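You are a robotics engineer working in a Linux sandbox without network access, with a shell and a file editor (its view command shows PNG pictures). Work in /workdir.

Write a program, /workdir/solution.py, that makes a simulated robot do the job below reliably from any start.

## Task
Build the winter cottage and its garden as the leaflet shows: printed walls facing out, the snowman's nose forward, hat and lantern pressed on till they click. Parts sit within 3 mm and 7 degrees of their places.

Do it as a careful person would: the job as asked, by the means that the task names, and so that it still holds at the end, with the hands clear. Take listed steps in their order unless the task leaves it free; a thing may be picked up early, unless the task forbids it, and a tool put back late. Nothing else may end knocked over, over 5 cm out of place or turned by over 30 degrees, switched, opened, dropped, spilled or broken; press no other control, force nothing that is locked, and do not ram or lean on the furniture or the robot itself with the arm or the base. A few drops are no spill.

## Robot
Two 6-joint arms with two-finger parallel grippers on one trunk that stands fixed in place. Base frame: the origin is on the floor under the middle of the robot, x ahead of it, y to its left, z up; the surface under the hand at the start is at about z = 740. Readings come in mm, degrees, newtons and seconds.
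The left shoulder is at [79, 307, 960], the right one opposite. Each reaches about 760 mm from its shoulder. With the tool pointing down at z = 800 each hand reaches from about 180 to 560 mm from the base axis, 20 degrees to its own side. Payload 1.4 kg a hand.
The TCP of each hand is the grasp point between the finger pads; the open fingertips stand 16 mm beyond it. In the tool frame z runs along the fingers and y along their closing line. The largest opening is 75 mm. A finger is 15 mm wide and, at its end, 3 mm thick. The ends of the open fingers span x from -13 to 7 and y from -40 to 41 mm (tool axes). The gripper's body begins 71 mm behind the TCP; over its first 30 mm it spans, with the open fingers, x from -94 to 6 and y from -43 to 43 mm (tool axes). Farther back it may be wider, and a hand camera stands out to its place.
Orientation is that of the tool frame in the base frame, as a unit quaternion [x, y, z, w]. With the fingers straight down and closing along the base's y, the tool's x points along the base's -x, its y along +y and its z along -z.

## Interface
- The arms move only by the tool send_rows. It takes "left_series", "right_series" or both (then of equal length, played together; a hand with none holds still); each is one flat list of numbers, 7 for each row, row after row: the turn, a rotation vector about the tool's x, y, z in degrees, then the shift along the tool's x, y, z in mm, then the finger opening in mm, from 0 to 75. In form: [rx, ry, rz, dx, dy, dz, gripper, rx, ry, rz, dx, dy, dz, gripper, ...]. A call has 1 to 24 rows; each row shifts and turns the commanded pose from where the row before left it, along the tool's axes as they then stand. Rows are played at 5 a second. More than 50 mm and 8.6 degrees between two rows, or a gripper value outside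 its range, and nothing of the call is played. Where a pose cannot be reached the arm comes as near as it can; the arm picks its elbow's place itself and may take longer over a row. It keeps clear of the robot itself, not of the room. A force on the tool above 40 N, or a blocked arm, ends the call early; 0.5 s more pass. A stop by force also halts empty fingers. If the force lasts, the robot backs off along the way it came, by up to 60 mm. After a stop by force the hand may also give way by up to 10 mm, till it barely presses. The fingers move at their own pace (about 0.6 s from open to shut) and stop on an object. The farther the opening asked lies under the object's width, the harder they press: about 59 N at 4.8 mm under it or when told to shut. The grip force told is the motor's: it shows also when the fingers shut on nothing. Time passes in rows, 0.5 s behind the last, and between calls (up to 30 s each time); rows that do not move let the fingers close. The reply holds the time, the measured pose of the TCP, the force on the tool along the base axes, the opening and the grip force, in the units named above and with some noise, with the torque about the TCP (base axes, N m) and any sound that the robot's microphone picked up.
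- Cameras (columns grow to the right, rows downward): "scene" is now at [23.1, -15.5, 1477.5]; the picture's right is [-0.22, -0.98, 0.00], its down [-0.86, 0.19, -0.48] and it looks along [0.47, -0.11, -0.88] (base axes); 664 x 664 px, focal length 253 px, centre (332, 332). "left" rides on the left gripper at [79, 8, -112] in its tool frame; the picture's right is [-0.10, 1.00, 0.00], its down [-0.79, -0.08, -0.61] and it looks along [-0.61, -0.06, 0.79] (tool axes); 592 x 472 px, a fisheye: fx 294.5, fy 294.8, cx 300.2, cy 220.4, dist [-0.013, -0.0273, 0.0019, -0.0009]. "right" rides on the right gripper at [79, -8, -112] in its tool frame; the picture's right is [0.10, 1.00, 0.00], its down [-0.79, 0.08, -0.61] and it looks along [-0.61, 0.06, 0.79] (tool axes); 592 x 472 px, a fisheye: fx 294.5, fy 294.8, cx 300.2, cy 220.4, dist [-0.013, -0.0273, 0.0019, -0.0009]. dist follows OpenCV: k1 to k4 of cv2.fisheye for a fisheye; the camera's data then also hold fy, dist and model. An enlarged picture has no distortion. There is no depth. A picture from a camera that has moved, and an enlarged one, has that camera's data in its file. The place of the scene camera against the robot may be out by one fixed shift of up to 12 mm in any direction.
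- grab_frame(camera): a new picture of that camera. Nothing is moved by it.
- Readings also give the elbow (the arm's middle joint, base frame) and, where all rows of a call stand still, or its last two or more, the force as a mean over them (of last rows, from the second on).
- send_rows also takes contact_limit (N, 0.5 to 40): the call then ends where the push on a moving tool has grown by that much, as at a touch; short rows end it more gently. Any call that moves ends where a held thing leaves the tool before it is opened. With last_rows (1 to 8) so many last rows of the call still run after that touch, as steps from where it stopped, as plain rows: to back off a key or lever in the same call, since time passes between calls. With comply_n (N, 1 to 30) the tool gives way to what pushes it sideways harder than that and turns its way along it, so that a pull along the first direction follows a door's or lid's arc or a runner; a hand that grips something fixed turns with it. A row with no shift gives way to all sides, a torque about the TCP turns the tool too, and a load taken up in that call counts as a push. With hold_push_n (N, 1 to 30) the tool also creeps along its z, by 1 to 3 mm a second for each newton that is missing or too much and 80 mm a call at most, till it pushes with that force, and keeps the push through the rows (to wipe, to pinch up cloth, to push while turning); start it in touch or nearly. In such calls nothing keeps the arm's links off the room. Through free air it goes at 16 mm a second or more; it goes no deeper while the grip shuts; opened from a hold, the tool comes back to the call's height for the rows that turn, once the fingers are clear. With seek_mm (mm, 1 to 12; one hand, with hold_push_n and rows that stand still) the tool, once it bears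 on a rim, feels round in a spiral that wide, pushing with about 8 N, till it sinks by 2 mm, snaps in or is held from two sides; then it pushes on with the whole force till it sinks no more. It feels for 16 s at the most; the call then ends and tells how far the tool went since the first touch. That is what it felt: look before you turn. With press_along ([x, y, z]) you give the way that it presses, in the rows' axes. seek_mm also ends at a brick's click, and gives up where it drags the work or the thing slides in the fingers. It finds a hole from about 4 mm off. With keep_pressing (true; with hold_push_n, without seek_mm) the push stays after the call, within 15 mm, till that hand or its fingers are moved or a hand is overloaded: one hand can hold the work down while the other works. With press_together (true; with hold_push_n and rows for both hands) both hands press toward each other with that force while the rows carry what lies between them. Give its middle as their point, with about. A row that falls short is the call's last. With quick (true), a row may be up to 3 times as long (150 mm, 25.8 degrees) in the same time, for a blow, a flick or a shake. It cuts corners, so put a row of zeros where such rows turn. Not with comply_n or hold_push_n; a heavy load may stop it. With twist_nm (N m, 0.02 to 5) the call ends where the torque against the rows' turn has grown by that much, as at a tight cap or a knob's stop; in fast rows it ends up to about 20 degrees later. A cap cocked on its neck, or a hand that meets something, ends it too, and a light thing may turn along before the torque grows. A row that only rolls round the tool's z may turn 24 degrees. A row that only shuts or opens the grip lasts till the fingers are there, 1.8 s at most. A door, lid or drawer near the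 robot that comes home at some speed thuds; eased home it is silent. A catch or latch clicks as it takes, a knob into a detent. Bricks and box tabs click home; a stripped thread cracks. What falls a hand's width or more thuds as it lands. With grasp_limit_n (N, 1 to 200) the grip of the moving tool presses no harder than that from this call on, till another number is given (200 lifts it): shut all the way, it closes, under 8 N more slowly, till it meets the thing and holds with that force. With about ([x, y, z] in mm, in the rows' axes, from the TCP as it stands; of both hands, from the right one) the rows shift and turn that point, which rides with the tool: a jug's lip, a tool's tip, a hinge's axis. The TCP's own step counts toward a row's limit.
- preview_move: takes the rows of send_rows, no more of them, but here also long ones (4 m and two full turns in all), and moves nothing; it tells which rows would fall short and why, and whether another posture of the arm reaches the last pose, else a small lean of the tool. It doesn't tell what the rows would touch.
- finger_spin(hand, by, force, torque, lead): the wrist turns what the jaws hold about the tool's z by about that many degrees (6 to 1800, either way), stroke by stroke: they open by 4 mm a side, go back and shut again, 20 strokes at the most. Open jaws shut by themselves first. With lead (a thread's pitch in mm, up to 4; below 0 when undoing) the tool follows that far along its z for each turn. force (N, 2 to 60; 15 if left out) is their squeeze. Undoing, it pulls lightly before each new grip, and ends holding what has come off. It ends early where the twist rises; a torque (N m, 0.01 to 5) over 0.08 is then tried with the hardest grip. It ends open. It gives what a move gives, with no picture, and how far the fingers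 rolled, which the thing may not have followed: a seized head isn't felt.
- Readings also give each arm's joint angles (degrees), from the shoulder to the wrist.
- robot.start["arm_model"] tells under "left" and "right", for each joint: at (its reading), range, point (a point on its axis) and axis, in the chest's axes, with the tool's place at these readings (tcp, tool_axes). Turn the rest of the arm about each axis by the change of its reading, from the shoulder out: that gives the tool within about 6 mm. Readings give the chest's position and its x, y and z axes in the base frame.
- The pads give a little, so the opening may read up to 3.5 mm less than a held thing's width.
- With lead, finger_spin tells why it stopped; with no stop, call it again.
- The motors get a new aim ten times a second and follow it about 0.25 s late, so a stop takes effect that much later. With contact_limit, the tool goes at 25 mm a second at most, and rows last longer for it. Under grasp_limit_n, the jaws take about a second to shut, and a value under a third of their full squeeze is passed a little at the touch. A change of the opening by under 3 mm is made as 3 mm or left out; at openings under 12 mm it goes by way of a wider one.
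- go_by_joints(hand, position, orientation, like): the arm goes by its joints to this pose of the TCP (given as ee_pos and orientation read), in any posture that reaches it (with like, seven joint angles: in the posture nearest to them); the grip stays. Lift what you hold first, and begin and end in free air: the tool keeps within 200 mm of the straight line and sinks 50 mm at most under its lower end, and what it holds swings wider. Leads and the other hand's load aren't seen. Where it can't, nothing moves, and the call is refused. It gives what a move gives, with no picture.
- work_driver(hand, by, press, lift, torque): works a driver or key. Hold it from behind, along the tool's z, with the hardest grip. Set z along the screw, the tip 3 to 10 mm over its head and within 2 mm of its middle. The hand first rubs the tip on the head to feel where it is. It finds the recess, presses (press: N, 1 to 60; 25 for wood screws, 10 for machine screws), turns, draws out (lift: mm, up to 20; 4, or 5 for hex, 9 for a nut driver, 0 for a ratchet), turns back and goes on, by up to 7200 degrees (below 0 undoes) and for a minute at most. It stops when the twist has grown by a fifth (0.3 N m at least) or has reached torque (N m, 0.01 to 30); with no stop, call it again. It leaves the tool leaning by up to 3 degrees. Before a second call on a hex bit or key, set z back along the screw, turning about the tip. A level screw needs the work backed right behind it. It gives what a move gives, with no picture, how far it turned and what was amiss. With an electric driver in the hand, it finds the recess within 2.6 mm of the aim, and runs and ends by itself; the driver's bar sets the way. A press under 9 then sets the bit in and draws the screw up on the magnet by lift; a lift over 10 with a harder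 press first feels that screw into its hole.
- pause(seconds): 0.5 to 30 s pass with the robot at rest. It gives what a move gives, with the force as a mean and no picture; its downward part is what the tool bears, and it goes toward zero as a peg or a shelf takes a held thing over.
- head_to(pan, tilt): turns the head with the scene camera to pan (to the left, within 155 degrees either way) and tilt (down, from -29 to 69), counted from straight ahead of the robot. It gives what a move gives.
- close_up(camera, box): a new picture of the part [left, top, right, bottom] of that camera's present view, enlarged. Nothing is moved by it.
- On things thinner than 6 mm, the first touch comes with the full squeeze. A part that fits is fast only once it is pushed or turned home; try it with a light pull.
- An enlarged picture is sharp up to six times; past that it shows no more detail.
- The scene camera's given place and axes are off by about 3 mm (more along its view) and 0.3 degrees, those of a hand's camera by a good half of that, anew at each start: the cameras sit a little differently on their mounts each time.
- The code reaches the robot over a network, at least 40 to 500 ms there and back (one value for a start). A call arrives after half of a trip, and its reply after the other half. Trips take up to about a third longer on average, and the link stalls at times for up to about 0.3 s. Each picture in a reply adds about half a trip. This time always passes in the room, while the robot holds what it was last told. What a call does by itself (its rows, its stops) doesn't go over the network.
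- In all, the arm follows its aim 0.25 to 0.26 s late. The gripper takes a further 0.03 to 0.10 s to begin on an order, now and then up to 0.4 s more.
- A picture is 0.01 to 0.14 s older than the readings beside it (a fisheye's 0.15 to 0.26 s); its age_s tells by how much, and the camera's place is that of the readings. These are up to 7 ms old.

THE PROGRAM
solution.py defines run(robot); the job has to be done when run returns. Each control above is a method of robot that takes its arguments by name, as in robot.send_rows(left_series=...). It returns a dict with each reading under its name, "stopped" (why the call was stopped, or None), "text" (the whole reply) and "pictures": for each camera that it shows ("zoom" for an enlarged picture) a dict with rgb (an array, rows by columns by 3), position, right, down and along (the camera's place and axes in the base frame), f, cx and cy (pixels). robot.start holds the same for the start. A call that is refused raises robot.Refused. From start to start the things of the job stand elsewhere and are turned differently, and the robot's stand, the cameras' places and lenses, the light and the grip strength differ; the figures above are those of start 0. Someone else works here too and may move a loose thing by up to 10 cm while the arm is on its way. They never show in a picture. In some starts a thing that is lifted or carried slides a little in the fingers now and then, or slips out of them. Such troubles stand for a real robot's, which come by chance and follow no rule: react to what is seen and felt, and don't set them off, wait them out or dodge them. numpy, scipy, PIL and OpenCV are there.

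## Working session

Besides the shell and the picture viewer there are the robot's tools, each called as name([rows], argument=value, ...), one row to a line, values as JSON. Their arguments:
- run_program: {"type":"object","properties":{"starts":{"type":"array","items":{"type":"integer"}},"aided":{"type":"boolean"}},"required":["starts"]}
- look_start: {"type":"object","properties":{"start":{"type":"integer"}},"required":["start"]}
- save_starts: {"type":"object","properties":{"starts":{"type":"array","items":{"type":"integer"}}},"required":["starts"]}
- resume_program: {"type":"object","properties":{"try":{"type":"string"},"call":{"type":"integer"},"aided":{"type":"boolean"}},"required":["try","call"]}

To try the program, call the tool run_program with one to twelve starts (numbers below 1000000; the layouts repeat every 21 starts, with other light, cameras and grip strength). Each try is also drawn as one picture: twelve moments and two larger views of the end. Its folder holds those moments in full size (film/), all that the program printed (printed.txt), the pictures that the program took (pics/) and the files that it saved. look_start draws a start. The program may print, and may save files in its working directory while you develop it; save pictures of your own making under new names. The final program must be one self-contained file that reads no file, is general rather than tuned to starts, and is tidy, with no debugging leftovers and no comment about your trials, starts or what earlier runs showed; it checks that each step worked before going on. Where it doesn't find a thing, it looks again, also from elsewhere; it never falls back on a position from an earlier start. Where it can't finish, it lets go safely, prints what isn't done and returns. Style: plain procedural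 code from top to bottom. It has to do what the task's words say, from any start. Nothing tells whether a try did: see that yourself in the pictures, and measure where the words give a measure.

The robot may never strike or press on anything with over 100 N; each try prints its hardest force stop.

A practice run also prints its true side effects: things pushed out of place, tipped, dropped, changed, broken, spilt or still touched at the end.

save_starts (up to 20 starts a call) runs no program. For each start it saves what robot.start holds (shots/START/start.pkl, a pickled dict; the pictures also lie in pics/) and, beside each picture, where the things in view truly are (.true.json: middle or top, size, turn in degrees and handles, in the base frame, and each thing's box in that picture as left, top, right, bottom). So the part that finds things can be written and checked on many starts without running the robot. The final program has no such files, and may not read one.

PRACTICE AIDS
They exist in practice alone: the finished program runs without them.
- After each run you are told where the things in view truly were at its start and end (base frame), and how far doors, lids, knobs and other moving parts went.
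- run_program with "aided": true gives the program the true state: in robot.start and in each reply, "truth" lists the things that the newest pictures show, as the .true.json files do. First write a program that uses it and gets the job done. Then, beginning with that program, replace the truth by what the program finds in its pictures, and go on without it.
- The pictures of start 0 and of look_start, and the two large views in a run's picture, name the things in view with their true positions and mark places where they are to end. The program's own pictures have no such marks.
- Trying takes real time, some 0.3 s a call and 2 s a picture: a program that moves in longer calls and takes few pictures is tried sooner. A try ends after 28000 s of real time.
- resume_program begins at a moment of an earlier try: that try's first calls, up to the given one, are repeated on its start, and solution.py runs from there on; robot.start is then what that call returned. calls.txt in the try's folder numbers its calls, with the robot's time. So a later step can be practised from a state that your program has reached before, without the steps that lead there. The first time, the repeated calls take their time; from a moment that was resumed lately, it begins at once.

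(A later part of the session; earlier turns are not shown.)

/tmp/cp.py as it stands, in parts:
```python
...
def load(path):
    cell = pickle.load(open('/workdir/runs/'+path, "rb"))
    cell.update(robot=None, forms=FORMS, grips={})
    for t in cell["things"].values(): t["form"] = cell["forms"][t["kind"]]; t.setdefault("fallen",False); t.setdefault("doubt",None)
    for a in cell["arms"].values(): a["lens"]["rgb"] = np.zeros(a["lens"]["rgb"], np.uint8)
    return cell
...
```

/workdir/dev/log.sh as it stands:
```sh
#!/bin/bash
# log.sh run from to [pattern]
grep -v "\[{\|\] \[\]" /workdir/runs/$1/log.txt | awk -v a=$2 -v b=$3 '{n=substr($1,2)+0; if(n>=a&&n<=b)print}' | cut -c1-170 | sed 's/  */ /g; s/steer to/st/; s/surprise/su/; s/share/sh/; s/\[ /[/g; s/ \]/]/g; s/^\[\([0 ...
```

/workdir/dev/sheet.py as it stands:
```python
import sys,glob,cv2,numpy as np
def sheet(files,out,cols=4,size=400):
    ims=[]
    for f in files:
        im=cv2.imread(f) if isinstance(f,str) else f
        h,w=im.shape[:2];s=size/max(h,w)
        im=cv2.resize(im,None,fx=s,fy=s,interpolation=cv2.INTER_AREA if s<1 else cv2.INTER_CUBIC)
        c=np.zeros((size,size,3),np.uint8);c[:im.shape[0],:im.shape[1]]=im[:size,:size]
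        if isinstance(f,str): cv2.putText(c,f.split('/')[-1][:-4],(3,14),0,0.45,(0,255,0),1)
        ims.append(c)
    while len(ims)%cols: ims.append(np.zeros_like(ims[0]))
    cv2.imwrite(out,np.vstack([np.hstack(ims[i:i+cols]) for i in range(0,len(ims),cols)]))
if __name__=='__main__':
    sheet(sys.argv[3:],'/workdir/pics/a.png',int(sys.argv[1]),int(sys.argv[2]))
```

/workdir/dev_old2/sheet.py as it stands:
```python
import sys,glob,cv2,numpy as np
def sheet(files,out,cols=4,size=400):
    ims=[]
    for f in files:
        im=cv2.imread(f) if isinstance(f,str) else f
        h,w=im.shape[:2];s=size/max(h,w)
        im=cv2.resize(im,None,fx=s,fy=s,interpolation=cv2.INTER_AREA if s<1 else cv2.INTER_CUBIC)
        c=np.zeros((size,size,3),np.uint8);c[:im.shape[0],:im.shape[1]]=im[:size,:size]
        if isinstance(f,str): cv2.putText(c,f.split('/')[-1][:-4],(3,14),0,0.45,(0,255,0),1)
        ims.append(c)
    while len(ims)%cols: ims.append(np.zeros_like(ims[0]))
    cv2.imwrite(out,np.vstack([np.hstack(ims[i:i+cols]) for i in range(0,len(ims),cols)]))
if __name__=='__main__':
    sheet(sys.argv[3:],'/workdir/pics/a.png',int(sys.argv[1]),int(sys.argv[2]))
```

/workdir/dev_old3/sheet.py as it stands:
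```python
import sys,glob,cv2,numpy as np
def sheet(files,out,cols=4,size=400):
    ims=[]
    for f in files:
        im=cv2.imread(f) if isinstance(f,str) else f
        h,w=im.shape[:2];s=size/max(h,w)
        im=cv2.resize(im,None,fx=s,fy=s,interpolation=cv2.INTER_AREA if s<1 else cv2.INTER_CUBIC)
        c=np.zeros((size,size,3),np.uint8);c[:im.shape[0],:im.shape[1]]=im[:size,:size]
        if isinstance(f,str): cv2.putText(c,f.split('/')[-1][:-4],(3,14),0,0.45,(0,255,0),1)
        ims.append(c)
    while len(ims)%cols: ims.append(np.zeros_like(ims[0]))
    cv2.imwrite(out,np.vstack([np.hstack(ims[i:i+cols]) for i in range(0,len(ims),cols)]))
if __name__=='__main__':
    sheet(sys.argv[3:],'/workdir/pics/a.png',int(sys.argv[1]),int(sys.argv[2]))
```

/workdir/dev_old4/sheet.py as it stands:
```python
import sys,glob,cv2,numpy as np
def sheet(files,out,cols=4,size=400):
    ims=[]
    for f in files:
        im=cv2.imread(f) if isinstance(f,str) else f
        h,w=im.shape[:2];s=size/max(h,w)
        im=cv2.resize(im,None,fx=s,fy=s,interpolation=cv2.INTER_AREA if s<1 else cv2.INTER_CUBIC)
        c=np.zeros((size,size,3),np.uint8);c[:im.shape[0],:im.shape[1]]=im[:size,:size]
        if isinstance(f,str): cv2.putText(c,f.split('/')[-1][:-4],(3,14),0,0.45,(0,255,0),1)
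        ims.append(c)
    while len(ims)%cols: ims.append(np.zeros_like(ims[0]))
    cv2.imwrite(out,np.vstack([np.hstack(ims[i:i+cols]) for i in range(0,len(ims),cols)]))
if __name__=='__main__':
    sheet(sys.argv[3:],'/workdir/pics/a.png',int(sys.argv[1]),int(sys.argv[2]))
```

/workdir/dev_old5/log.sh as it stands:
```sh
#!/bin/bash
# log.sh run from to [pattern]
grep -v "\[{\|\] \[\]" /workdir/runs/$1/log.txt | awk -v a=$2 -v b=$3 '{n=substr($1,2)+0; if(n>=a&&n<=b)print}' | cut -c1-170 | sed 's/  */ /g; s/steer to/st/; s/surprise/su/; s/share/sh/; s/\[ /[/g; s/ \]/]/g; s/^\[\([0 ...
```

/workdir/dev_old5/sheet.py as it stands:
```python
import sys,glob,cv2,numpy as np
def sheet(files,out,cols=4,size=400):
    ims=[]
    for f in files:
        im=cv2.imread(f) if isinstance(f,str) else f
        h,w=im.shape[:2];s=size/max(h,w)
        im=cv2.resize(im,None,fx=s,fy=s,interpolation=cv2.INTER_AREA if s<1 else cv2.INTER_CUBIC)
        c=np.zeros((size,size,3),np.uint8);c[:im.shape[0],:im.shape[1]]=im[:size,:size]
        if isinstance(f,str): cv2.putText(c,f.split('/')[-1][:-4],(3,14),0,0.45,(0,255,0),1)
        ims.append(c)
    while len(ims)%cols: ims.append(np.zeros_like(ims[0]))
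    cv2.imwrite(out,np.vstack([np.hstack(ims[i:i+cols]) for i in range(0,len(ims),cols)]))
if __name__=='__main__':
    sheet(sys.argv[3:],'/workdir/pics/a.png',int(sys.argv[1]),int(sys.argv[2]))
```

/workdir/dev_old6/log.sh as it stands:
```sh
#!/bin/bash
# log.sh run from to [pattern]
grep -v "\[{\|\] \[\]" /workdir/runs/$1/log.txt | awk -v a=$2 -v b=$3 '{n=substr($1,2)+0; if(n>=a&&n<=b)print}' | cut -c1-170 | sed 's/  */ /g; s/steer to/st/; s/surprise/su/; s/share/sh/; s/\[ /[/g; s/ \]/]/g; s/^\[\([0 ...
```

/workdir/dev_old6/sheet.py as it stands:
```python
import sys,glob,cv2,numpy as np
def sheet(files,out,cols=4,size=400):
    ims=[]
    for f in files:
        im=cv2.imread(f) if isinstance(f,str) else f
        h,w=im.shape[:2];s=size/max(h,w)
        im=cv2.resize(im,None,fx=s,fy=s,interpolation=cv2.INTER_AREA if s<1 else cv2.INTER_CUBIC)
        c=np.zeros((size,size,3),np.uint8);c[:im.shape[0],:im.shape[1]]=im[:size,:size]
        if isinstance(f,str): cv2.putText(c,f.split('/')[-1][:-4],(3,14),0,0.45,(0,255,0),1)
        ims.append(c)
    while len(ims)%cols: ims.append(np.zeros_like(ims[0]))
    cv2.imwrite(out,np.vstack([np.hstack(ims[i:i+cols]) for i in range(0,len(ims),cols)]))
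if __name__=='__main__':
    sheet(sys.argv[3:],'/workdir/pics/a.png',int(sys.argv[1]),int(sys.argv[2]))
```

```bash
cd /workdir; sed -n '/^\[28[2-9] \|^\[290 /p' runs/030_start39/log.txt | grep -v "vs \|fit" | cut -c1-200; echo ---; grep -n "head\|nose" runs/030_start38/log.txt | head -14 | cut -c1-170; echo ---; grep -h "MISSED" -B4 runs/030_start{26,38,56}/log.txt | cut -c1-190; ls runs/030_start38 | grep head
```

```text
[288 609s] inch 2.92 [-0.6  1.9  2.2 -0.  -0.1  0.1]
[289 611s] inch 4.21 [-1.1  2.  -3.5 -0.  -0.   0.2] asked [ 0.    0.34  0.   -0.71  0.    0.1 ] got [ 0.    0.47  0.43 -0.86 -0.1   0.2 ]
[290 612s] inch 4.10 [-1.3  0.7 -3.8 -0.1 -0.2  0. ] asked [ 0.   -0.32  0.   -0.28  0.   -0.3 ] got [ 0.12  0.02  0.14 -0.46  0.09 -0.3 ]
[290 612s] MISSED green tree
---
7:[12 11s] survey snowman head 0.38 None [311. -81. 757.]
23:[46 99s] fit snowman head       share 0.75 n 148 col 0.54 surprise 0.2 d [ 0.2  0.1 -0. ] [0.  0.  0.3] sd [0.34 0.07 0.4 ]
24:[46 99s] vs snowman head true-mine [-0.2  0.6  0.6] tilt 0/180 yaw -112/69 foot,top [0.1 0.1]
25:[46 99s] fit snowman head       share 0.75 n 148 col 0.54 surprise 0.2 d [-0.6  0.1 -0.1] [0.  0.  0.3] sd [0.34 0.07 0.4 ]
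26:[46 99s] vs snowman head true-mine [-0.2  0.6  0.6] tilt 0/180 yaw -112/69 foot,top [0.1 0.1]
513:[547 1037s] CHECKPOINT snowman head cpu 72 MB 208
514:[547 1037s] NO PLAN snowman head
515:[556 1047s] search snowman head None 0.21 [311.38 -80.87 756.99] None
517:[560 1058s] fit snowman head       share 0.82 n 120 col 0.50 surprise 0.3 d [ 0.4 -0.3 -0.1] [-0. -0. -1.] sd [0.2  0.34 0.22]
518:[560 1058s] vs snowman head true-mine [-0.6  2.3  0.6] tilt 0/180 yaw -112/68 foot,top [0.1 0.1]
519:[560 1058s] fit snowman head       share 0.82 n 120 col 0.50 surprise 1.0 d [-2.6  0.5 -0.1] [-0. -0. -1.] sd [0.2  0.34 0.22]
520:[560 1058s] vs snowman head true-mine [-0.6  2.3  0.6] tilt 0/180 yaw -112/68 foot,top [0.1 0.1]
521:[560 1058s] NO PLAN snowman head
522:[560 1058s] RESULT snowman head False
---
[112 233s] vs window gable true-mine [-2.2  0.7  0.3] tilt 0/0 yaw -100/-100 foot,top [0.3 0.3]
[113 237s] ASTRAY left wanted [ 16.2  67.6  39.2  76.3 133.3  98.3] off [ 0.8 -1.2 -0.1 -1.1  0.2  0.1] 15.8
[115 239s] ASTRAY left wanted [ 16.   67.6  39.2  76.3 133.2  98.3] off [ 0.2 -0.5 -0.9 -1.  -0.6  0.2] 13.0
[116 240s] inch 16.15 [11.5 -7.8  8.1 -0.7 -1.6 -0.1]
[116 240s] MISSED window gable
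--
[127 260s] fit window gable       share 0.92 n 174 col 0.00 surprise 1.9 d [-2.   0.8  0.2] [-0.6 -2.9 -0. ] sd [0.07 0.12 0.3 ]
[127 260s] vs window gable true-mine [-3.6  0.4  0.1] tilt 3/3 yaw -99/-100 foot,top [1.1 0.1]
[128 264s] ASTRAY left wanted [ 10.6  57.8  54.8  62.8  88.5 -88.8] off [-0.1 -4.6 -2.  -1.9  0.1 -0.1] 57.8
[129 265s] inch 60.37 [26.2 -3.3 54.2 -0.6 -4.2 -0. ]
[129 265s] MISSED window gable
--
[53 119s] vs tea light true-mine [-1.   0.7  0. ] tilt 0/0 yaw 131/-0 foot,top [0.1 0. ]
[54 123s] inch 2.65 [-2.2  0.3 -1.5  0.1  0.3  0.1]
[55 125s] inch 3.76 [ 2.4  0.5  2.9  0.1 -0.4 -0. ] asked [ 0.   -0.47  0.    0.    0.   -0.16] got [-0.05 -1.02 -0.02 -0.11  0.03 -0.31]
[56 126s] inch 4.49 [-3.1  0.2 -3.2  0.1  0.4 -0.1] asked [ 0.    0.69  0.    0.   -0.19  0.  ] got [-0.03  1.58  0.01 -0.1  -0.36  0.01]
[56 126s] MISSED tea light
--
[159 383s] vs door gable true-mine [ 0.4  0.3 -0. ] tilt 0/0 yaw -90/-90 foot,top [ 0. -0.]
[160 387s] inch 3.74 [ 0.4  1.   3.6  0.1 -0.2  0.1]
[161 390s] inch 2.08 [ 0.2  0.5 -2.  -0.1  0.   0.2] asked [ 0.    0.43  0.    0.    0.23 -0.24] got [ 0.08  0.86 -0.32  0.    0.21 -0.1 ]
[162 391s] inch 5.01 [-2.5 -0.4 -4.3 -0.2  0.3 -0.5] asked [ 0.   -0.24  0.    0.    0.2   1.04] got [-0.09 -0.06  0.63 -0.29  0.    1.4 ]
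[162 391s] MISSED door gable
fit_0046_snowman_head.jpg
fit_0560_snowman_head.jpg
```

```bash
cd /workdir/dev; cat survey.py
```

```text
# ---------------------------------------------------------------- what stands where

BOARDS = {"base": 18, "rack": 16, "holder": 12}
HOLDER_DEPTH = 7
RESTS = {  # the telling colour, the size of its blob, and the ways a part may rest: its turn about x and about y
    "tea light": ("white", 36, [(0, 0), (0, 90), (0, 135)]),
    "roof": ("purple", 90, [(0, 0), (90, 0), (0, 135)]),
    "green tree": ("green", 34, [(0, 0), (0, 99)]), "teal tree": ("teal", 30, [(0, 0), (0, 99)]),
    "gold tree": ("gold", 24, [(0, 0), (0, 102)]),
    "snowman body": ("red", 14, [(0, 0), (0, 77)]), "lamp post": ("black", 18, [(0, 0), (0, 92)]),
    "lantern": ("yellow", 14, [(0, 83), (0, 0)]),
    "snowman head": ("white", 22, [(0, 0), (0, 180), (0, 90), (-90, 0)]),
    "hat": ("black", 18, [(0, 0), (0, 180), (0, 106)]),
    "gate post": ("red", 20, [(0, 90), (0, 0)]), "fence": ("white", 40, [(90, 0), (-90, 0)]),
    "side wall": ("blue", 55, [(-90, 0)]), "door gable": ("blue", 70, [(-90, 0)]),
    "window gable": ("blue", 70, [(-90, 0)])}
LOOSE = ("roof", "green tree", "teal tree", "snowman body", "tea light", "gold tree", "snowman head", "lamp post",
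         "lantern", "hat")
WALLS = ("side wall", "door gable", "window gable")
BALLS = ("snowman head", "snowman body")
ROUND = ("tea light", "green tree", "teal tree", "gold tree", "snowman body", "lamp post", "lantern", "hat")


def add_thing(cell, name, kind, T, on=None):
    cell["things"][name] = {"kind": kind, "form": cell["forms"][kind], "T": T, "on": on, "home": T, "last": T, "done": False,
                            "failed takes": [], "failed puts": [], "failed stops": [], "haunts": [], "not at": [],
                            "unseen": 0, "sure": False, "fallen": False, "doubt": None}


def standing(cell, but=()):
    """The things whose place is known and that no hand holds."""
    return {name: thing for name, thing in cell["things"].items()
            if name not in but and thing["T"] is not None and thing["on"] not in SIDE}


def screens_of(cell, but=(), margin=1.0):
    return [(thing["form"], thing["T"], -0.2 if name in BOARDS else margin)
            for name, thing in standing(cell, but).items()]


def ground(cell, points):
    """The height of the table or board under each point."""
    z = np.full(np.shape(points)[:-1], TABLE)
    for name, thing in standing(cell).items():
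        if name in BOARDS:
            local = np.abs(apply(inv(thing["T"]), points)[..., :2])
            z = np.where((local < thing["form"]["corners"].max(0)[:2]).all(-1), thing["T"][2, 3], z)
    return z


def at_rest(form, R, z):
    return pose(R, (0, 0, z - (form["corners"] @ R[2]).min()))


def on_table(cell, view, spot, size, screens):
    """Whether a spot lies on a board or amid this table's wood, rather than on the leaflet or at a neighbour's."""
    if ground(cell, spot) > TABLE:
        return True
    around = ring(min(0.6 * size + 12, 50), spot[2], 36, spot[:2])
    around = around[~covered(screens, view["T"][:3, 3], around) & in_picture(view, project(view, around))]
    return size > 50 or len(around) > 8 and np.mean(likeness(view, around[None], ["wood"]) > 0.3) > 0.5


def at_hole(cell, view, spot):
    """Whether the line of sight through a spot ends in one of the base's dark holes."""
    T, eye = cell["things"]["base"]["T"], view["T"][:3, 3]
    end = apply(inv(T), eye + (spot - eye) * (T[2, 3] - eye[2]) / (spot[2] - eye[2]))
    return np.linalg.norm(np.array(list(HOLES.values()) + GATE) - end[:2], axis=1).min() < 8


def overlaps(cell, name, T):
    """Whether a part at T would reach into another one."""
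    points = apply(T, cell["things"][name]["form"]["skin"][:, :3])
    return any(np.mean(distance_to(other["form"]["solids"], apply(inv(other["T"]), points)) < -1) > 0.08
               for other in standing(cell, [name] + list(BOARDS)).values() if other["sure"] or other["on"])


def middle_of(thing, T=None):
    return apply(thing["T"] if T is None else T, thing["form"]["centre"])


def trust(thing, T):
    """A factor that falls with each close look that didn't find the part about there."""
    return 0.55 ** sum(np.linalg.norm((middle_of(thing, T) - place)[:2]) < 14 for place in thing["not at"])


def forget(thing):
    """Notes that a part isn't where it was thought."""
    thing["not at"].append(middle_of(thing))
    thing.update(last=thing["T"], T=None, on=None, doubt=None, fallen=thing["fallen"] or thing["on"] is not None)


def resting_poses(cell, view, name, spot, level, screens):
    """The ways in which a part may rest with its telling colour at a spot: (score, pose, None, how likely that is)."""
    thing = cell["things"][name]
    form, (material, size, rests) = thing["form"], RESTS[thing["kind"]]
    reach, found = max(size, form["radius"]), []
    for k, (a, b) in enumerate(rests):
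        start = at_rest(form, turn("x", a) @ turn("y", b), spot[2] - level)
        upright = thing["kind"] in ROUND and abs(start[2, 2]) > 0.99
        yaws = [0] if upright else range(0, 360, 20)
        tries = [match_near(view, form, [onto_spot(view, form, material, pose(turn("z", yaw)) @ start, spot)],
                            0.25 * reach, screens) for yaw in yaws]
        order = np.argsort([-score for score, _ in tries])
        other_way = [i for i in order if thing["fallen"] and 4 < abs(i - order[0]) < 14]
        for _, T in [tries[i] for i in [order[0]] + other_way[:1]]:
            poses = [shifted(T, apply(T, form["centre"]), np.radians([0, 0, 0, 0, 0, angle])) for angle in (0, -7, 7)]
            score, T = match_near(view, form, poses[:len(yaws)], 0.08 * reach, screens)
            T[2, 3] += ground(cell, apply(T, form["centre"])) + level - spot[2]
            found.append((score, T, None, 0.75 if (upright if thing["fallen"] else k > 0) else 1.0))
    return found


def find_part(cell, view, name, screens=()):
    """Looks for a part all over a view: (score, pose, what it stands in). Only one that fell may lie on the base."""
    thing = cell["things"][name]
    form, (material, size, rests) = thing["form"], RESTS[thing["kind"]]
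    screens = list(screens) + screens_of(cell, [name], 2.0)
    patch = form["skin"][form["materials"] == material, :3].mean(0)
    level = apply(at_rest(form, turn("x", rests[0][0]) @ turn("y", rests[0][1]), 0), patch)[2]
    limit = np.inf if thing["fallen"] and material != "white" else TABLE + BOARDS["base"]
    spots = colour_spots(view, material, size, lambda p: (ground(cell, p) + level) * (ground(cell, p) < limit), screens, 30)
    spots = [spot for spot in spots
             if on_table(cell, view, spot, size, screens) and not (material == "black" and at_hole(cell, view, spot))]
    found = [entry for spot in spots[:4 + len(thing["not at"])] for entry in resting_poses(cell, view, name, spot, level, screens)]
    if thing["kind"] in HOLES:
        for x, y in HOLDER_HOLES:
            T = cell["things"]["holder"]["T"] @ pose(None, (x, y, -HOLDER_DEPTH))
            found.append(match_near(view, form, [T], 1.5, screens) + ("holder", 1.2))
    judged = [(0.0, None, None)]
    for score, T, on, habit in sorted(found, key=lambda entry: -entry[0] * entry[3] * trust(thing, entry[1]))[:6]:
        if score > max(0.15, judged[0][0]):
            tilt, rise = (0.2, 0.3) if abs(T[2, 2]) > 0.99 else (6, 2) if thing["fallen"] else (2, 0.3)
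            edges = fit_shape([view], form, T, spread((2.5, 2.5, rise), (tilt, tilt, 6)), screens)
            score = colour_match(view, form, edges["T"], screens)[0] * (0.2 + edges["share"]) * habit * trust(thing, T)
            score *= 0.4 if overlaps(cell, name, edges["T"]) else 1
            judged = sorted(judged + [(score, edges["T"], on)], key=lambda entry: -entry[0])
    return judged[0]


def by_its_nose(view, T):
    """An upright head at T, turned to where the picture shows its nose; None if the nose doesn't show."""
    poses = T @ np.array([pose(turn("z", angle)) for angle in range(0, 360, 3)])
    orange = likeness(view, placed(poses, np.array([(0, -r, 8.3) for r in (12, 13, 14, 15)])), ["orange"]).mean(1)
    orange = gaussian_filter1d(orange, 1.2, mode="wrap")
    say("nose %.2f median %.2f turn %d" % (orange.max(), np.median(orange), 3 * orange.argmax()))
    return poses[orange.argmax()] if orange.max() > np.median(orange) + 0.25 else None


def find_base(cell, view):
    form = cell["forms"]["base"]
    score, T = find_board(view, form, "snow", 150, (0, 0, 0), TABLE + BOARDS["base"], range(0, 360, 10))
    if T is None:
        return None
    fits = [fit_shape([view], form, T @ pose(turn("z", a)), spread(8, (0.3, 0.3, 3))) for a in (0, 180)]
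    best = fit_shape([view], form, max(fits, key=lambda f: f["share"])["T"], spread(8, (0.3, 0.3, 1)), search=False)
    return best["T"] if best["share"] > 0.5 else None


def find_rack(cell, view):
    """Finds the rack, and tells the walls in it apart by their prints."""
    forms = cell["forms"]
    kinds = ["side wall", "side wall", "door gable", "window gable"] + ["fence"] * 4
    slots = [pose(None, (x, y, 0)) for x, y in RACK_SLOTS]
    filled = joined([(forms["rack"], np.eye(4))] + [(forms[kind], T) for kind, T in zip(kinds, slots)])
    score, T = find_board(view, filled, "blue", 100, (-52, 10, 35), TABLE + BOARDS["rack"], range(-140, -39, 10))
    if T is None:
        return False
    T = fit_shape([view], filled, T, spread((5, 5, 0.3), (0.2, 0.2, 2)))["T"]
    add_thing(cell, "rack", "rack", T)
    for i, slot in enumerate(slots):
        if i < 4:
            screens = screens_of(cell)
            kinds[i] = max(WALLS, key=lambda kind: colour_match(view, forms[kind], T @ slot, screens)[0]
                           + 0.25 * (kind == kinds[i]))
        number = " %d" % kinds[:i + 1].count(kinds[i]) if kinds[i] in ("side wall", "fence") else ""
        add_thing(cell, kinds[i] + number, kinds[i], T @ slot, "rack")
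    return all(name in cell["things"] for name in ("door gable", "window gable", "side wall 2"))


def find_holder(cell, view):
    forms = cell["forms"]
    holes = [pose(None, (x, y, -HOLDER_DEPTH)) for x, y in HOLDER_POSTS]
    filled = joined([(forms["holder"], np.eye(4))] + [(forms["gate post"], T) for T in holes])
    anchor = HOLDER_POSTS[0] + (18,)
    score, T = find_board(view, filled, "red", 20, anchor, TABLE + BOARDS["holder"], range(-170, -9, 8))
    if T is not None:
        T = fit_shape([view], filled, T, spread((2, 2, 0.3), (0.2, 0.2, 2.5)))["T"]
        add_thing(cell, "holder", "holder", T)
        for i, hole in enumerate(holes):
            add_thing(cell, "gate post %d" % (i + 1), "gate post", T @ hole, "holder")
    return T is not None


def find_front(view, band):
    """How far ahead the table begins."""
    points = grid(150, 450, *band, 5, TABLE)
    wood = cv2.erode((likeness(view, points, ["wood"]) > 0.3).astype(np.uint8), np.ones((3, 3)))
    return np.percentile(points[wood.argmax(0), 0, 0], 75)


def find_leaflet(cell, view):
    form, screens = cell["forms"]["leaflet"], screens_of(cell)
    back = apply(cell["things"]["base"]["T"], cell["forms"]["base"]["corners"])[:, 0].max()
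    fits = [fit_shape([view], form, pose(turn("z", -93), (back + x, y, TABLE)), spread((25, 30, 0.5), (0.5, 0.5, 6)), screens)
            for x in (50, 120) for y in (-160, -90, -20, 50)]
    T = max(fits, key=lambda found: found["share"])["T"]
    add_thing(cell, "leaflet", "leaflet", fit_shape([view], form, T, spread((8, 8, 0.5), (0.5, 0.5, 2)), screens)["T"])
```

```bash
cd /workdir; python3 dev/sheet.py 2 500 runs/030_start38/fit_0046_snowman_head.jpg runs/030_start38/fit_0560_snowman_head.jpg; sed -n '/^\[10[5-9] \|^\[1[12][0-9] \|^\[13[0-9] /p' runs/030_start26/log.txt | grep -v "fit base\|fit rack" | cut -c1-190 | head -50
```

```text
[105 220s] CHECKPOINT window gable cpu 31 MB 227
[105 220s] plan window gable left goal 14.7 [ 15.  70.  36.  79. 130.  97.]
[107 229s] ASTRAY left wanted [ 16.   68.2  23.8  90.6 133.1  97.7] off [ 0.  -0.4  1.1 -5.2 -0.2  0.4] 18.2
[109 232s] ASTRAY left wanted [ 15.9  68.2  23.8  90.6 133.2  97.7] off [-0.1 -0.  -0.4 -5.4 -0.1 -0. ] 22.5
[112 233s] fit window gable       share 0.88 n 187 col 0.00 surprise 1.0 d [-0.2 -0.3 -0.3] [ 0.2  0.  -0. ] sd [0.05 0.27 0.29]
[112 233s] vs window gable true-mine [-2.2  0.7  0.3] tilt 0/0 yaw -100/-100 foot,top [0.3 0.3]
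[113 237s] ASTRAY left wanted [ 16.2  67.6  39.2  76.3 133.3  98.3] off [ 0.8 -1.2 -0.1 -1.1  0.2  0.1] 15.8
[115 239s] ASTRAY left wanted [ 16.   67.6  39.2  76.3 133.2  98.3] off [ 0.2 -0.5 -0.9 -1.  -0.6  0.2] 13.0
[116 240s] inch 16.15 [11.5 -7.8  8.1 -0.7 -1.6 -0.1]
[116 240s] MISSED window gable
[117 244s] ASTRAY left wanted [ 16.4  67.1  24.   88.6 132.6  98.4] off [ 0.1 -1.2  1.  -3.1 -0.  -0. ] 12.4
[119 247s] ASTRAY left wanted [ 16.3  67.1  24.   88.6 132.6  98.4] off [-0.   0.3  0.8 -3.2 -0.1 -0.1] 11.1
[120 248s] plan window gable left base 20.0 [ 10.  66.  41.  74.  85. -89.]
[122 257s] ASTRAY left wanted [ 10.8  66.1  24.   88.3  88.4 -88.7] off [-0.1 -0.3  0.7 -4.1 -0.1 -0.2] 15.3
[124 260s] ASTRAY left wanted [ 10.9  66.1  24.   88.3  88.5 -88.7] off [-0.  -0.4  0.7 -4.4 -0.1  0.1] 16.8
[127 260s] fit window gable       share 0.92 n 174 col 0.00 surprise 1.9 d [-2.   0.8  0.2] [-0.6 -2.9 -0. ] sd [0.07 0.12 0.3 ]
[127 260s] vs window gable true-mine [-3.6  0.4  0.1] tilt 3/3 yaw -99/-100 foot,top [1.1 0.1]
[128 264s] ASTRAY left wanted [ 10.6  57.8  54.8  62.8  88.5 -88.8] off [-0.1 -4.6 -2.  -1.9  0.1 -0.1] 57.8
[129 265s] inch 60.37 [26.2 -3.3 54.2 -0.6 -4.2 -0. ]
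[129 265s] MISSED window gable
[130 268s] plan window gable left goal 18.0 [ 15.  64.  48.  71. 130.  98.]
[134 277s] fit window gable       share 0.86 n 299 col 0.00 surprise 1.8 d [ 1.8 -0.4 -0. ] [ 0.5  2.8 -0.1] sd [0.08 0.28 0.31]
[134 277s] vs window gable true-mine [-1.5  0.6  0.1] tilt 0/0 yaw -99/-100 foot,top [0.2 0.1]
[135 281s] inch 1.53 [-1.   0.6  1.  -0.1  0.   0.1]
[136 282s] gripped window gable 2.3 56.9
```

View /workdir/pics/a.png

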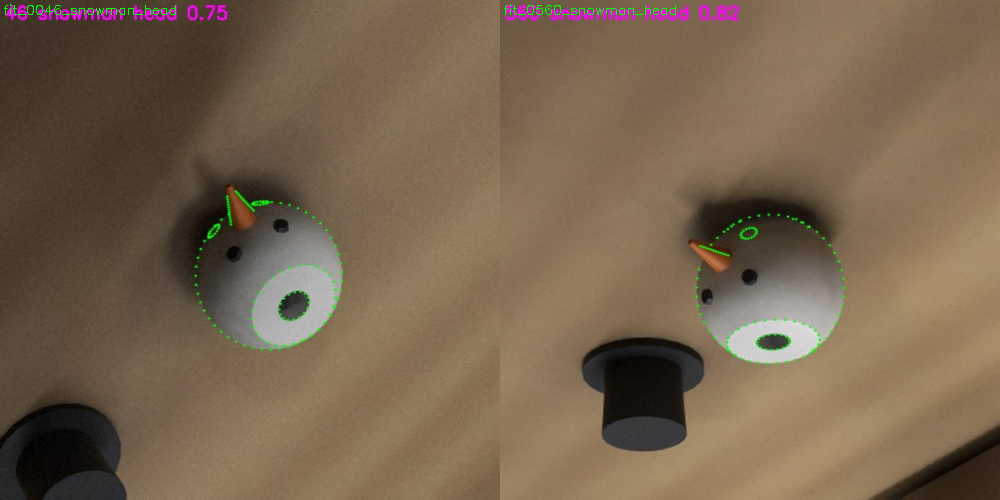

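```bash
cd /workdir; for d in runs/030_start*; do grep "ASTRAY" $d/log.txt | sed 's/  */ /g; s/\[ /[/g' | awk -v d=${d##*start} '$NF>9{print d,$0}' | sed 's/ASTRAY //; s/wanted //; s/ [0-9]*s\]/]/'; done | cut -c1-130; grep -n "JOINT_RANGE =\|^REACH" -A2 dev/kin.py | cut -c1-200; dev/log.sh 030_start46 175 228 | grep -v "fit base\|inch" | cut -c1-150
```

```text
26 [107] left [16. 68.2 23.8 90.6 133.1 97.7] off [0. -0.4 1.1 -5.2 -0.2 0.4] 18.2
26 [109] left [15.9 68.2 23.8 90.6 133.2 97.7] off [-0.1 -0. -0.4 -5.4 -0.1 -0. ] 22.5
26 [113] left [16.2 67.6 39.2 76.3 133.3 98.3] off [0.8 -1.2 -0.1 -1.1 0.2 0.1] 15.8
26 [115] left [16. 67.6 39.2 76.3 133.2 98.3] off [0.2 -0.5 -0.9 -1. -0.6 0.2] 13.0
26 [117] left [16.4 67.1 24. 88.6 132.6 98.4] off [0.1 -1.2 1. -3.1 -0. -0. ] 12.4
26 [119] left [16.3 67.1 24. 88.6 132.6 98.4] off [-0. 0.3 0.8 -3.2 -0.1 -0.1] 11.1
26 [122] left [10.8 66.1 24. 88.3 88.4 -88.7] off [-0.1 -0.3 0.7 -4.1 -0.1 -0.2] 15.3
26 [124] left [10.9 66.1 24. 88.3 88.5 -88.7] off [-0. -0.4 0.7 -4.4 -0.1 0.1] 16.8
26 [128] left [10.6 57.8 54.8 62.8 88.5 -88.8] off [-0.1 -4.6 -2. -1.9 0.1 -0.1] 57.8
26 [581] right [49.2 67.5 38.7 45.3 74.3 -24.7] off [-0.1 1.2 -0.1 0. -0. 0. ] 12.4
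33 [461] right [-14.4 73.2 44.7 12. 95.3 3.6] off [-0.1 0.6 0.7 -0.1 -0.1 0. ] 12.2
38 [304] left [36.7 66.3 24.1 70.6 101. 33. ] off [-0.1 -0.1 2.3 -0.4 0.1 0. ] 11.8
39 [129] left [31.7 66.7 30.2 55.2 50.1 -55.1] off [-0. -0.2 -1.3 0.6 -0.1 -0.5] 9.2
39 [200] left [39.4 65.9 24.5 70.7 100.4 31.7] off [-0.2 -0.7 -0.7 0.1 0.1 -0. ] 10.7
39 [223] left [39.7 63. 39.7 58.3 100.7 31.9] off [-0.1 -0.2 -1.8 0.6 -0.1 -0. ] 11.7
39 [225] left [39.6 63. 39.7 58.3 100.7 31.8] off [-0.2 0. -1.9 0.3 0. -0. ] 11.6
44 [268] left [37.7 51.6 55.5 55.1 103.6 28.4] off [-0.1 0. 1.7 -0.1 -0.2 0.5] 11.2
44 [644] right [54.4 59.5 55.7 39.6 75.6 -38. ] off [-0.2 0.4 0.9 -0.6 0. 0. ] 9.3
48 [508] right [4.4 65.3 56.8 11.4 86.9 -1.5] off [-0. 0.8 0.1 -0.3 0. -0.1] 9.4
48 [856] left [29.5 34.1 103.6 42.5 89. -74.7] off [-0.5 0.9 0.7 -0.9 -0.1 -0.4] 9.5
48 [878] left [23.9 23.9 120.6 15.4 94.2 9. ] off [-0.4 0.7 1.1 -1.1 0. -0.1] 10.1
56 [429] right [-17.6 58.7 61.1 21.9 92.2 2. ] off [-0. 0.9 0. 0. -0. 0. ] 9.6
97 [396] right [-10.8 71.1 48.1 12.4 98.3 4. ] off [0. 0.5 0.8 -0.6 0.1 -0. ] 10.1
97 [610] left [58.3 73.3 32.4 48.3 125.8 51.3] off [-0.1 -1.2 0.1 -0.1 0. 0. ] 12.0
6:JOINT_RANGE = np.array([[-148, 173], [-88, 118], [2, 175], [-88, 88], [2, 178], [-118, 118.0]])
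7-UPPER, FORE, BEND = 264.0, np.hypot(60, 245), np.arctan2(60, 245)
8:REACH = 512.0
9-DOWN = np.diag([-1.0, 1, -1])
10-
175 st [0 0 22] off [-2.2 5.1 16.7] [-6.2, 5.2, -0.7] 2.2
180 dip to [1.2 -2.2 10.8 -2. -5.] off [0.3 1.8 10.]
180 touch -0.8 trim [0.2 0. -0.8]
181 st [0. 0. 4.] off [-0.1 2.8 9.6] [-5.7, 4.6, 3.7] 2.2
182 st [-0.1 2.8 16.] off [-0.3 2.6 15.2] [5.5, -5.8, -1.7] 2.2
185 fit held side wall 2 sh 0.94 n 132 col 0.00 su 0.7 d [-0.4 -0.1 0.3] [0. -0.8 0.1]
185 vs side wall 2 true-mine [-0.7 -0.2 0.6] tilt 5/5 yaw 180/180 foot,top [-0.5 0.4]
188 dip to [-1.2 -2.2 10.8 2. -5.] off [-1.9 1.7 10.7]
188 touch -0.2 trim [0.3 0. -0.9]
189 st [0. 0. 4.] off [1.9 -0.8 9.4] [1.9, 0.8, 1.8] 2.2
190 st [1.9 -0.8 16.] off [3. -6.6 16.3] [0.1, 0.5, -4.3] 2.2
191 ASTRAY left wanted [45.9 48.9 70.2 49.8 106. 48.5] off [-0.1 -0.3 -0.1 -1.1 -1.1 0.7] 8.3
193 ASTRAY left wanted [45.7 48.9 70.2 49.8 106. 48.5] off [-0. 0. -0.2 -1.1 -0.9 0.6] 7.0
196 fit held side wall 2 sh 0.97 n 43 col 0.00 su 0.6 d [-0.4 -0.1 -0.] [0.1 -0.5 -0.]
196 vs side wall 2 true-mine [-0.7 0.4 0.5] tilt 3/3 yaw -180/-180 foot,top [0.4 0.3]
197 ASTRAY left wanted [45.7 48.3 71.4 48.8 106. 48.4] off [0. 0.1 -0.4 -0.9 -1.1 0.4] 7.1
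199 ASTRAY left wanted [45.7 48.3 71.4 48.8 106. 48.4] off [0.1 0.1 -0.5 -0.7 -0.7 0.3] 6.8
201 ASTRAY left wanted [45.7 47.9 72.2 48.2 106.1 48.4] off [0.1 0.2 -0.4 -0.7 -1. 0.4] 5.8
203 ASTRAY left wanted [45.7 47.9 72.2 48.2 106.1 48.4] off [0. 0.1 -0.4 -1. -1. 0.4] 7.7
204 NO DIP
205 st [2.8 -7.5 16.] off [4. -17.4 15.9] [4.2, -5.8, -0.4] 2.2
206 ASTRAY left wanted [47. 45.7 76.4 44.1 109.3 49.2] off [-0.1 0. -0.3 -0.8 -1.3 0.6] 6.8
210 fit held side wall 2 sh 0.96 n 24 col 0.00 su 0.3 d [0. -0.1 0.2] [0.1 -0. -0.]
210 vs side wall 2 true-mine [-1.7 0.2 0.2] tilt 4/4 yaw -180/-180 foot,top [0.1 -0.1]
210 fit held side wall 2 sh 0.96 n 23 col 0.00 su 0.3 d [-0.3 -0.1 0.8] [0.1 -0.5 -0.1]
210 vs side wall 2 true-mine [-1.6 0.3 -0.4] tilt 4/4 yaw -180/-180 foot,top [-0.3 -1.]
215 dip to [1.2 2.2 10.8 -2. 5.] off [1.5 0.9 10.3]
215 touch -0.6 trim [0.3 0.1 -1.1]
216 st [0. 0. 4.] off [-0.9 -8.7 9.2] [-6.9, 4.7, 3.5] 2.2
217 st [-0.9 -8.7 16.] off [-0.5 -10.2 16.2] [-6.9, 8.5, -0.4] 2.2
220 fit held side wall 2 sh 0.97 n 76 col 0.00 su 0.6 d [-0.4 -0.1 0.1] [-0.1 -0.5 0.1]
220 vs side wall 2 true-mine [-1.6 0.1 0.6] tilt 6/6 yaw 180/180 foot,top [-0.2 0.6]
220 fit held side wall 2 sh 0.97 n 78 col 0.00 su 0.7 d [-2.1 0.2 1.6] [-0.2 -0.8 0.1]
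220 vs side wall 2 true-mine [0. -0.2 -1.] tilt 6/7 yaw 180/180 foot,top [-1.6 -1.2]
222 dip to [1.2 -2.2 10.8 -2. -5.] off [1.3 -3.3 10.5]
222 touch -0.3 trim [0.4 0.1 -1.2]
223 st [0. 0. 4.] off [1.1 1. 1.] [-0.9, 0.7, 1.9] 2.2
224 st [0.6 0.5 -2.] off [0.1 -0.6 0.8] [1.5, -1.0, 3.1] 2.2
224 IN side wall 2 attempt 4 high 0.8
```

```bash
cd /workdir; cat > /tmp/b.py <<'EOF'
import pickle,glob,numpy as np
np.set_printoptions(precision=2,suppress=True,linewidth=150)
B=[]
for r in sorted(glob.glob('/workdir/runs/030_*')):
    b=np.array([[pickle.load(open(f,'rb'))['arms'][h]['bias'] for h in ('left','right')] for f in glob.glob(r+'/cp_*.pkl')])
    print(r[-7:], np.median(b,0).ravel()); B.append(b.reshape(-1,6))
B=np.vstack(B); print(np.percentile(B,[1,5,25,50,75,95,99],axis=0))
for n in (837,1006):
    print(pickle.load(open('/workdir/runs/030_start48/cp_%d.pkl'%n,'rb'))['arms']['left']['bias'])
EOF
python3 /tmp/b.py; sed -n '/^\[16[5-9] \|^\[17[0-9] \|^\[180 /p' runs/030_start46/log.txt | grep -v "fit \|vs " | cut -c1-170
```

```text
start26 [-0.08 -0.04 -0.15  0.32 -0.16  0.08 -0.08 -0.11 -0.17  0.14 -0.06 -0.04]
start33 [ 0.02 -0.19 -0.06  0.31  0.01  0.05  0.    0.03 -0.21  0.05  0.    0.03]
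start38 [-0.06 -0.01 -0.    0.13 -0.11 -0.1  -0.   -0.18 -0.14  0.38  0.1   0.03]
start39 [-0.15 -0.05 -0.35  0.28  0.02 -0.01 -0.12 -0.27  0.07 -0.03 -0.06  0.02]
start42 [-0.05 -0.   -0.33  0.24 -0.02  0.06 -0.09 -0.18 -0.07  0.04 -0.07 -0.07]
start44 [-0.02 -0.05 -0.04 -0.01 -0.03 -0.08 -0.06 -0.17 -0.08  0.07 -0.05  0.08]
start45 [ 0.01 -0.18 -0.04  0.1   0.09  0.02 -0.07 -0.16 -0.23  0.13 -0.06 -0.05]
start46 [-0.04 -0.12 -0.25  0.08 -0.09  0.01  0.07  0.   -0.36  0.2   0.02  0.09]
start48 [-0.2  -0.25  0.46 -0.7   0.01 -0.2   0.03 -0.18 -0.21  0.17  0.02  0.14]
start56 [-0.46 -0.47  0.17  0.2   0.24 -0.13 -0.03 -0.17 -0.16  0.03  0.11 -0.03]
start61 [ 0.01 -0.2  -0.21  0.1   0.01  0.02  0.06 -0.23 -0.11  0.    0.08  0.02]
start97 [-0.05 -0.19 -0.08  0.2  -0.01 -0.01  0.1  -0.08 -0.15 -0.06  0.05  0.11]
[[-0.46 -0.72 -0.8  -0.86 -0.23 -0.38]
 [-0.24 -0.47 -0.57 -0.38 -0.18 -0.23]
 [-0.1  -0.29 -0.29 -0.06 -0.09 -0.07]
 [-0.03 -0.16 -0.13  0.11  0.    0.01]
 [ 0.03 -0.02  0.03  0.25  0.07  0.09]
 [ 0.16  0.17  0.38  0.42  0.23  0.18]
 [ 0.21  0.29  0.75  0.59  0.31  0.28]]
[-0.17 -0.3   0.97 -1.    0.24 -0.25]
[-0.31 -0.14  0.12  0.35 -0.03 -0.11]
[165 347s] inch 0.58 [ 0.4  0.1  0.4  0.   0.1 -0. ] asked [0.   0.3  0.   0.   0.18 0.12] got [-0.08  0.2   0.04 -0.07  0.09  0.09]
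[166 349s] gripped side wall 2 2.2 37.1
[172 362s] inch 0.82 [ 0.2 -0.2 -0.8 -0.  -0.1  0.1]
[173 364s] dip to [ 3.  0. 65. -6.] off [ 1.8  1.9 61.1]
[174 366s] steer to [ 0.   0.  47.  -1.5] off [-1.3  3.  44.8] [-3.2, 1.9, 0.5] 2.2
[175 368s] steer to [ 0  0 22] off [-2.2  5.1 16.7] [-6.2, 5.2, -0.7] 2.2
[177 370s] inch 3.99 [-0.7  3.9 -0.5  0.2  0.1 -0.1]
[178 372s] inch 4.18 [-1.1  4.  -0.2  0.1  0.1 -0.1] asked [ 0.   -0.3   0.   -0.61 -0.51  0.42] got [-0.09 -0.33  0.29 -0.19 -0.21  0.1 ]
[179 374s] inch 4.26 [-0.7  4.2 -0.3  0.   0.1 -0. ] asked [ 0.   -0.11  0.   -0.71 -0.5   0.28] got [-0.12 -0.06  0.25 -0.28 -0.13  0.  ]
[180 375s] dip to [ 1.2 -2.2 10.8 -2.  -5. ] off [ 0.3  1.8 10. ]
[180 375s] touch -0.8 trim [ 0.2  0.  -0.8]
```

```bash
cd /workdir; python3 dev/sheet.py 3 560 runs/030_start48/fit_0843_green_tree.jpg runs/030_start48/fit_0912_teal_tree.jpg runs/030_start48/fit_0947_gold_tree.jpg runs/030_start33/fit_0390_teal_tree.jpg runs/030_start39/fit_0409_green_tree.jpg runs/030_start39/fit_0307_held_green_tree.jpg; diff <(grep -A6 "def tree_shape" dev_old5/shapes.py) <(grep -A6 "def tree_shape" dev/shapes.py); grep -n "tree_shape(" dev_old5/shapes.py; for c in green teal gold; do echo $c $(grep -h -B1 "check $c" runs/030_start*/log.txt | grep "vs" | sed 's/.*foot,top \[ *//; s/ .*//' | sort -n | tr '\n' ' '); done;  for c in green teal gold; do echo 029 $c $(grep -h -B1 "check $c" runs/029_start*/log.txt | grep "vs" | sed 's/.*foot,top \[ *//; s/ .*//' | sort -n | tr '\n' ' '); done
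```

```text
2,4c2,6
<     cone = [(radius - 1.2, 17), (radius - 0.2, 22), (5.4, height - 11), (0.5, height)]
<     return turned_shape([(tube(9, 0, 13), ""), (tube(5, 13, 17), ""), (cone, colour)],
<                         [(9, 0), (9, 13), (radius - 1.2, 17)], step=2.5)
---
>     levels = np.linspace(17, height, 6)
>     tiers = [[(low * radius, z0), (high * radius, z1)] for low, high, z0, z1
>              in zip((1.05, 0.89, 0.72, 0.55, 0.38), (0.8, 0.67, 0.54, 0.41, 0.04), levels, levels[1:])]
>     return turned_shape([(FOOT, ""), (tube(4, 13, 17), "")] + [(tier, colour) for tier in tiers],
>                         FOOT[1:] + [(1.05 * radius, 17)], step=2.5)
6,7d7
< 
< def head_shape():
115:def tree_shape(colour, radius, height):
151:        "green tree": tree_shape("green", 16, 97), "teal tree": tree_shape("teal", 14, 79),
152:        "gold tree": tree_shape("gold", 12, 61),
green -3.1 -2.5 -2.3 -2.2 -2.1 -1.9 -1.9 -1.9 -1.9 -1.9 -1.9 -1.8 -1.8 -1.7 -1.6 -1.6 -1.5 -1.5 -1.5 -1.5 -1.5 -1.4 -1.2 -1.2 -1.1 -1. -1. -1. -0.4 -0.1 0.1
teal -7.5 -4.7 -2.8 -2.3 -2.2 -2.2 -2.1 -2. -2. -2. -1.9 -1.9 -1.9 -1.8 -1.8 -1.8 -1.7 -1.7 -1.7 -1.5 -1.5 -1.4 -1.4 -1.4 -1.4 -1.4 -1.4 -1.3 -1.2 -1.1 -0.9 -0.8 -0.4 -0.1 0.3
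gold -2.1 -2. -2. -2. -2. -1.9 -1.8 -1.8 -1.7 -1.7 -1.5 -1.5 -1.3 -1.2 -1.2 -1.1 -1.1 -1. -0.9 -0.8 -0.6 -0.5 -0.5 -0.3 0.1 1.1
029 green -9.3 -6.4 -0.9 -0.7 -0.7 -0.6 -0.6 -0.6 -0.6 -0.5 -0.4 -0.3 -0.3 -0.2 -0.2 -0.1 -0.1 0.1 0.3 0.4 0.6 0.8 1. 1.
029 teal -1.3 -1.1 -0.9 -0.9 -0.9 -0.8 -0.8 -0.5 -0.4 -0.3 -0.2 -0.2 -0.2 -0.1 -0.1 -0.1 -0. 0. 0.1 0.1 0.2 0.3
029 gold -1.1 -1. -0.9 -0.9 -0.9 -0.8 -0.8 -0.8 -0.8 -0.8 -0.8 -0.8 -0.7 -0.5 -0.4 -0.3 -0.3 -0.2 -0.1 -0. 0.3 0.7 0.9 3.1 3.2
```

View /workdir/pics/a.png

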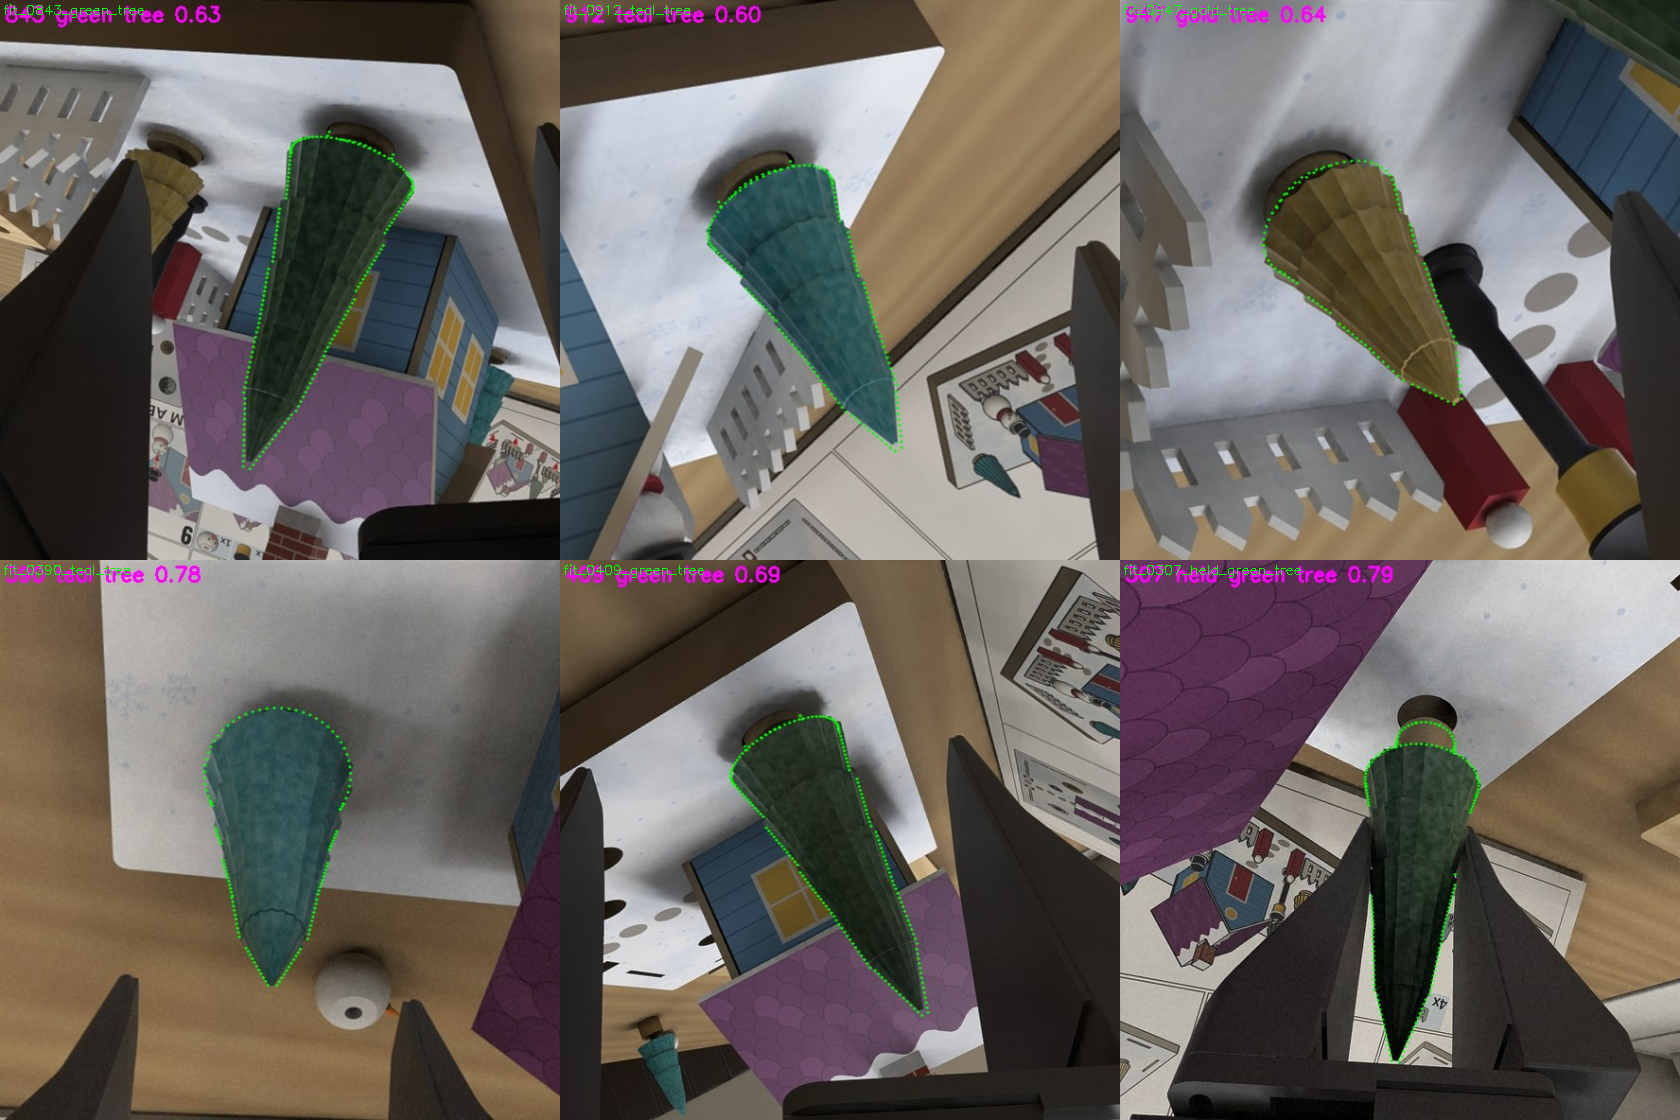

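```bash
cd /workdir/dev; sed -n '/^def visible_marks/,$p' vis.py | head -130; sed -n '/^def turned_shape/,/^def joined/p' geo.py | head -50
```

```text
def turned_shape(sections, circles, pieces=(), marks=(), step=2.0, globes=()):
    """A round part. sections: convex (radius, height) profiles with materials; circles: its sharp rims.

    globes: white balls on its axis, each as radius, centre and the heights between which it shows.
    """
    contour, pieces = [], list(pieces)
    for profile, material in list(sections) + [(ball(*globe), "white") for globe in globes]:
        pieces.append((np.vstack([ring(r, z, 20) for r, z in profile]), material))
    for profile, _ in sections:
        for (r0, z0), (r1, z1) in zip(profile, profile[1:]):
            length = np.hypot(r1 - r0, z1 - z0)
            n = max(1, int(round(length / 1.2)))
            for t in (np.arange(n) + 0.5) / n:
                contour.append((r0 + t * (r1 - r0), z0 + t * (z1 - z0), (z1 - z0) / length, (r0 - r1) / length))
    marks = list(marks) + [circle_marks(r, z, step=1.4) for r, z in circles]
    return dict(shape(pieces, marks, contour, step), globes=globes)


def joined(members):
```

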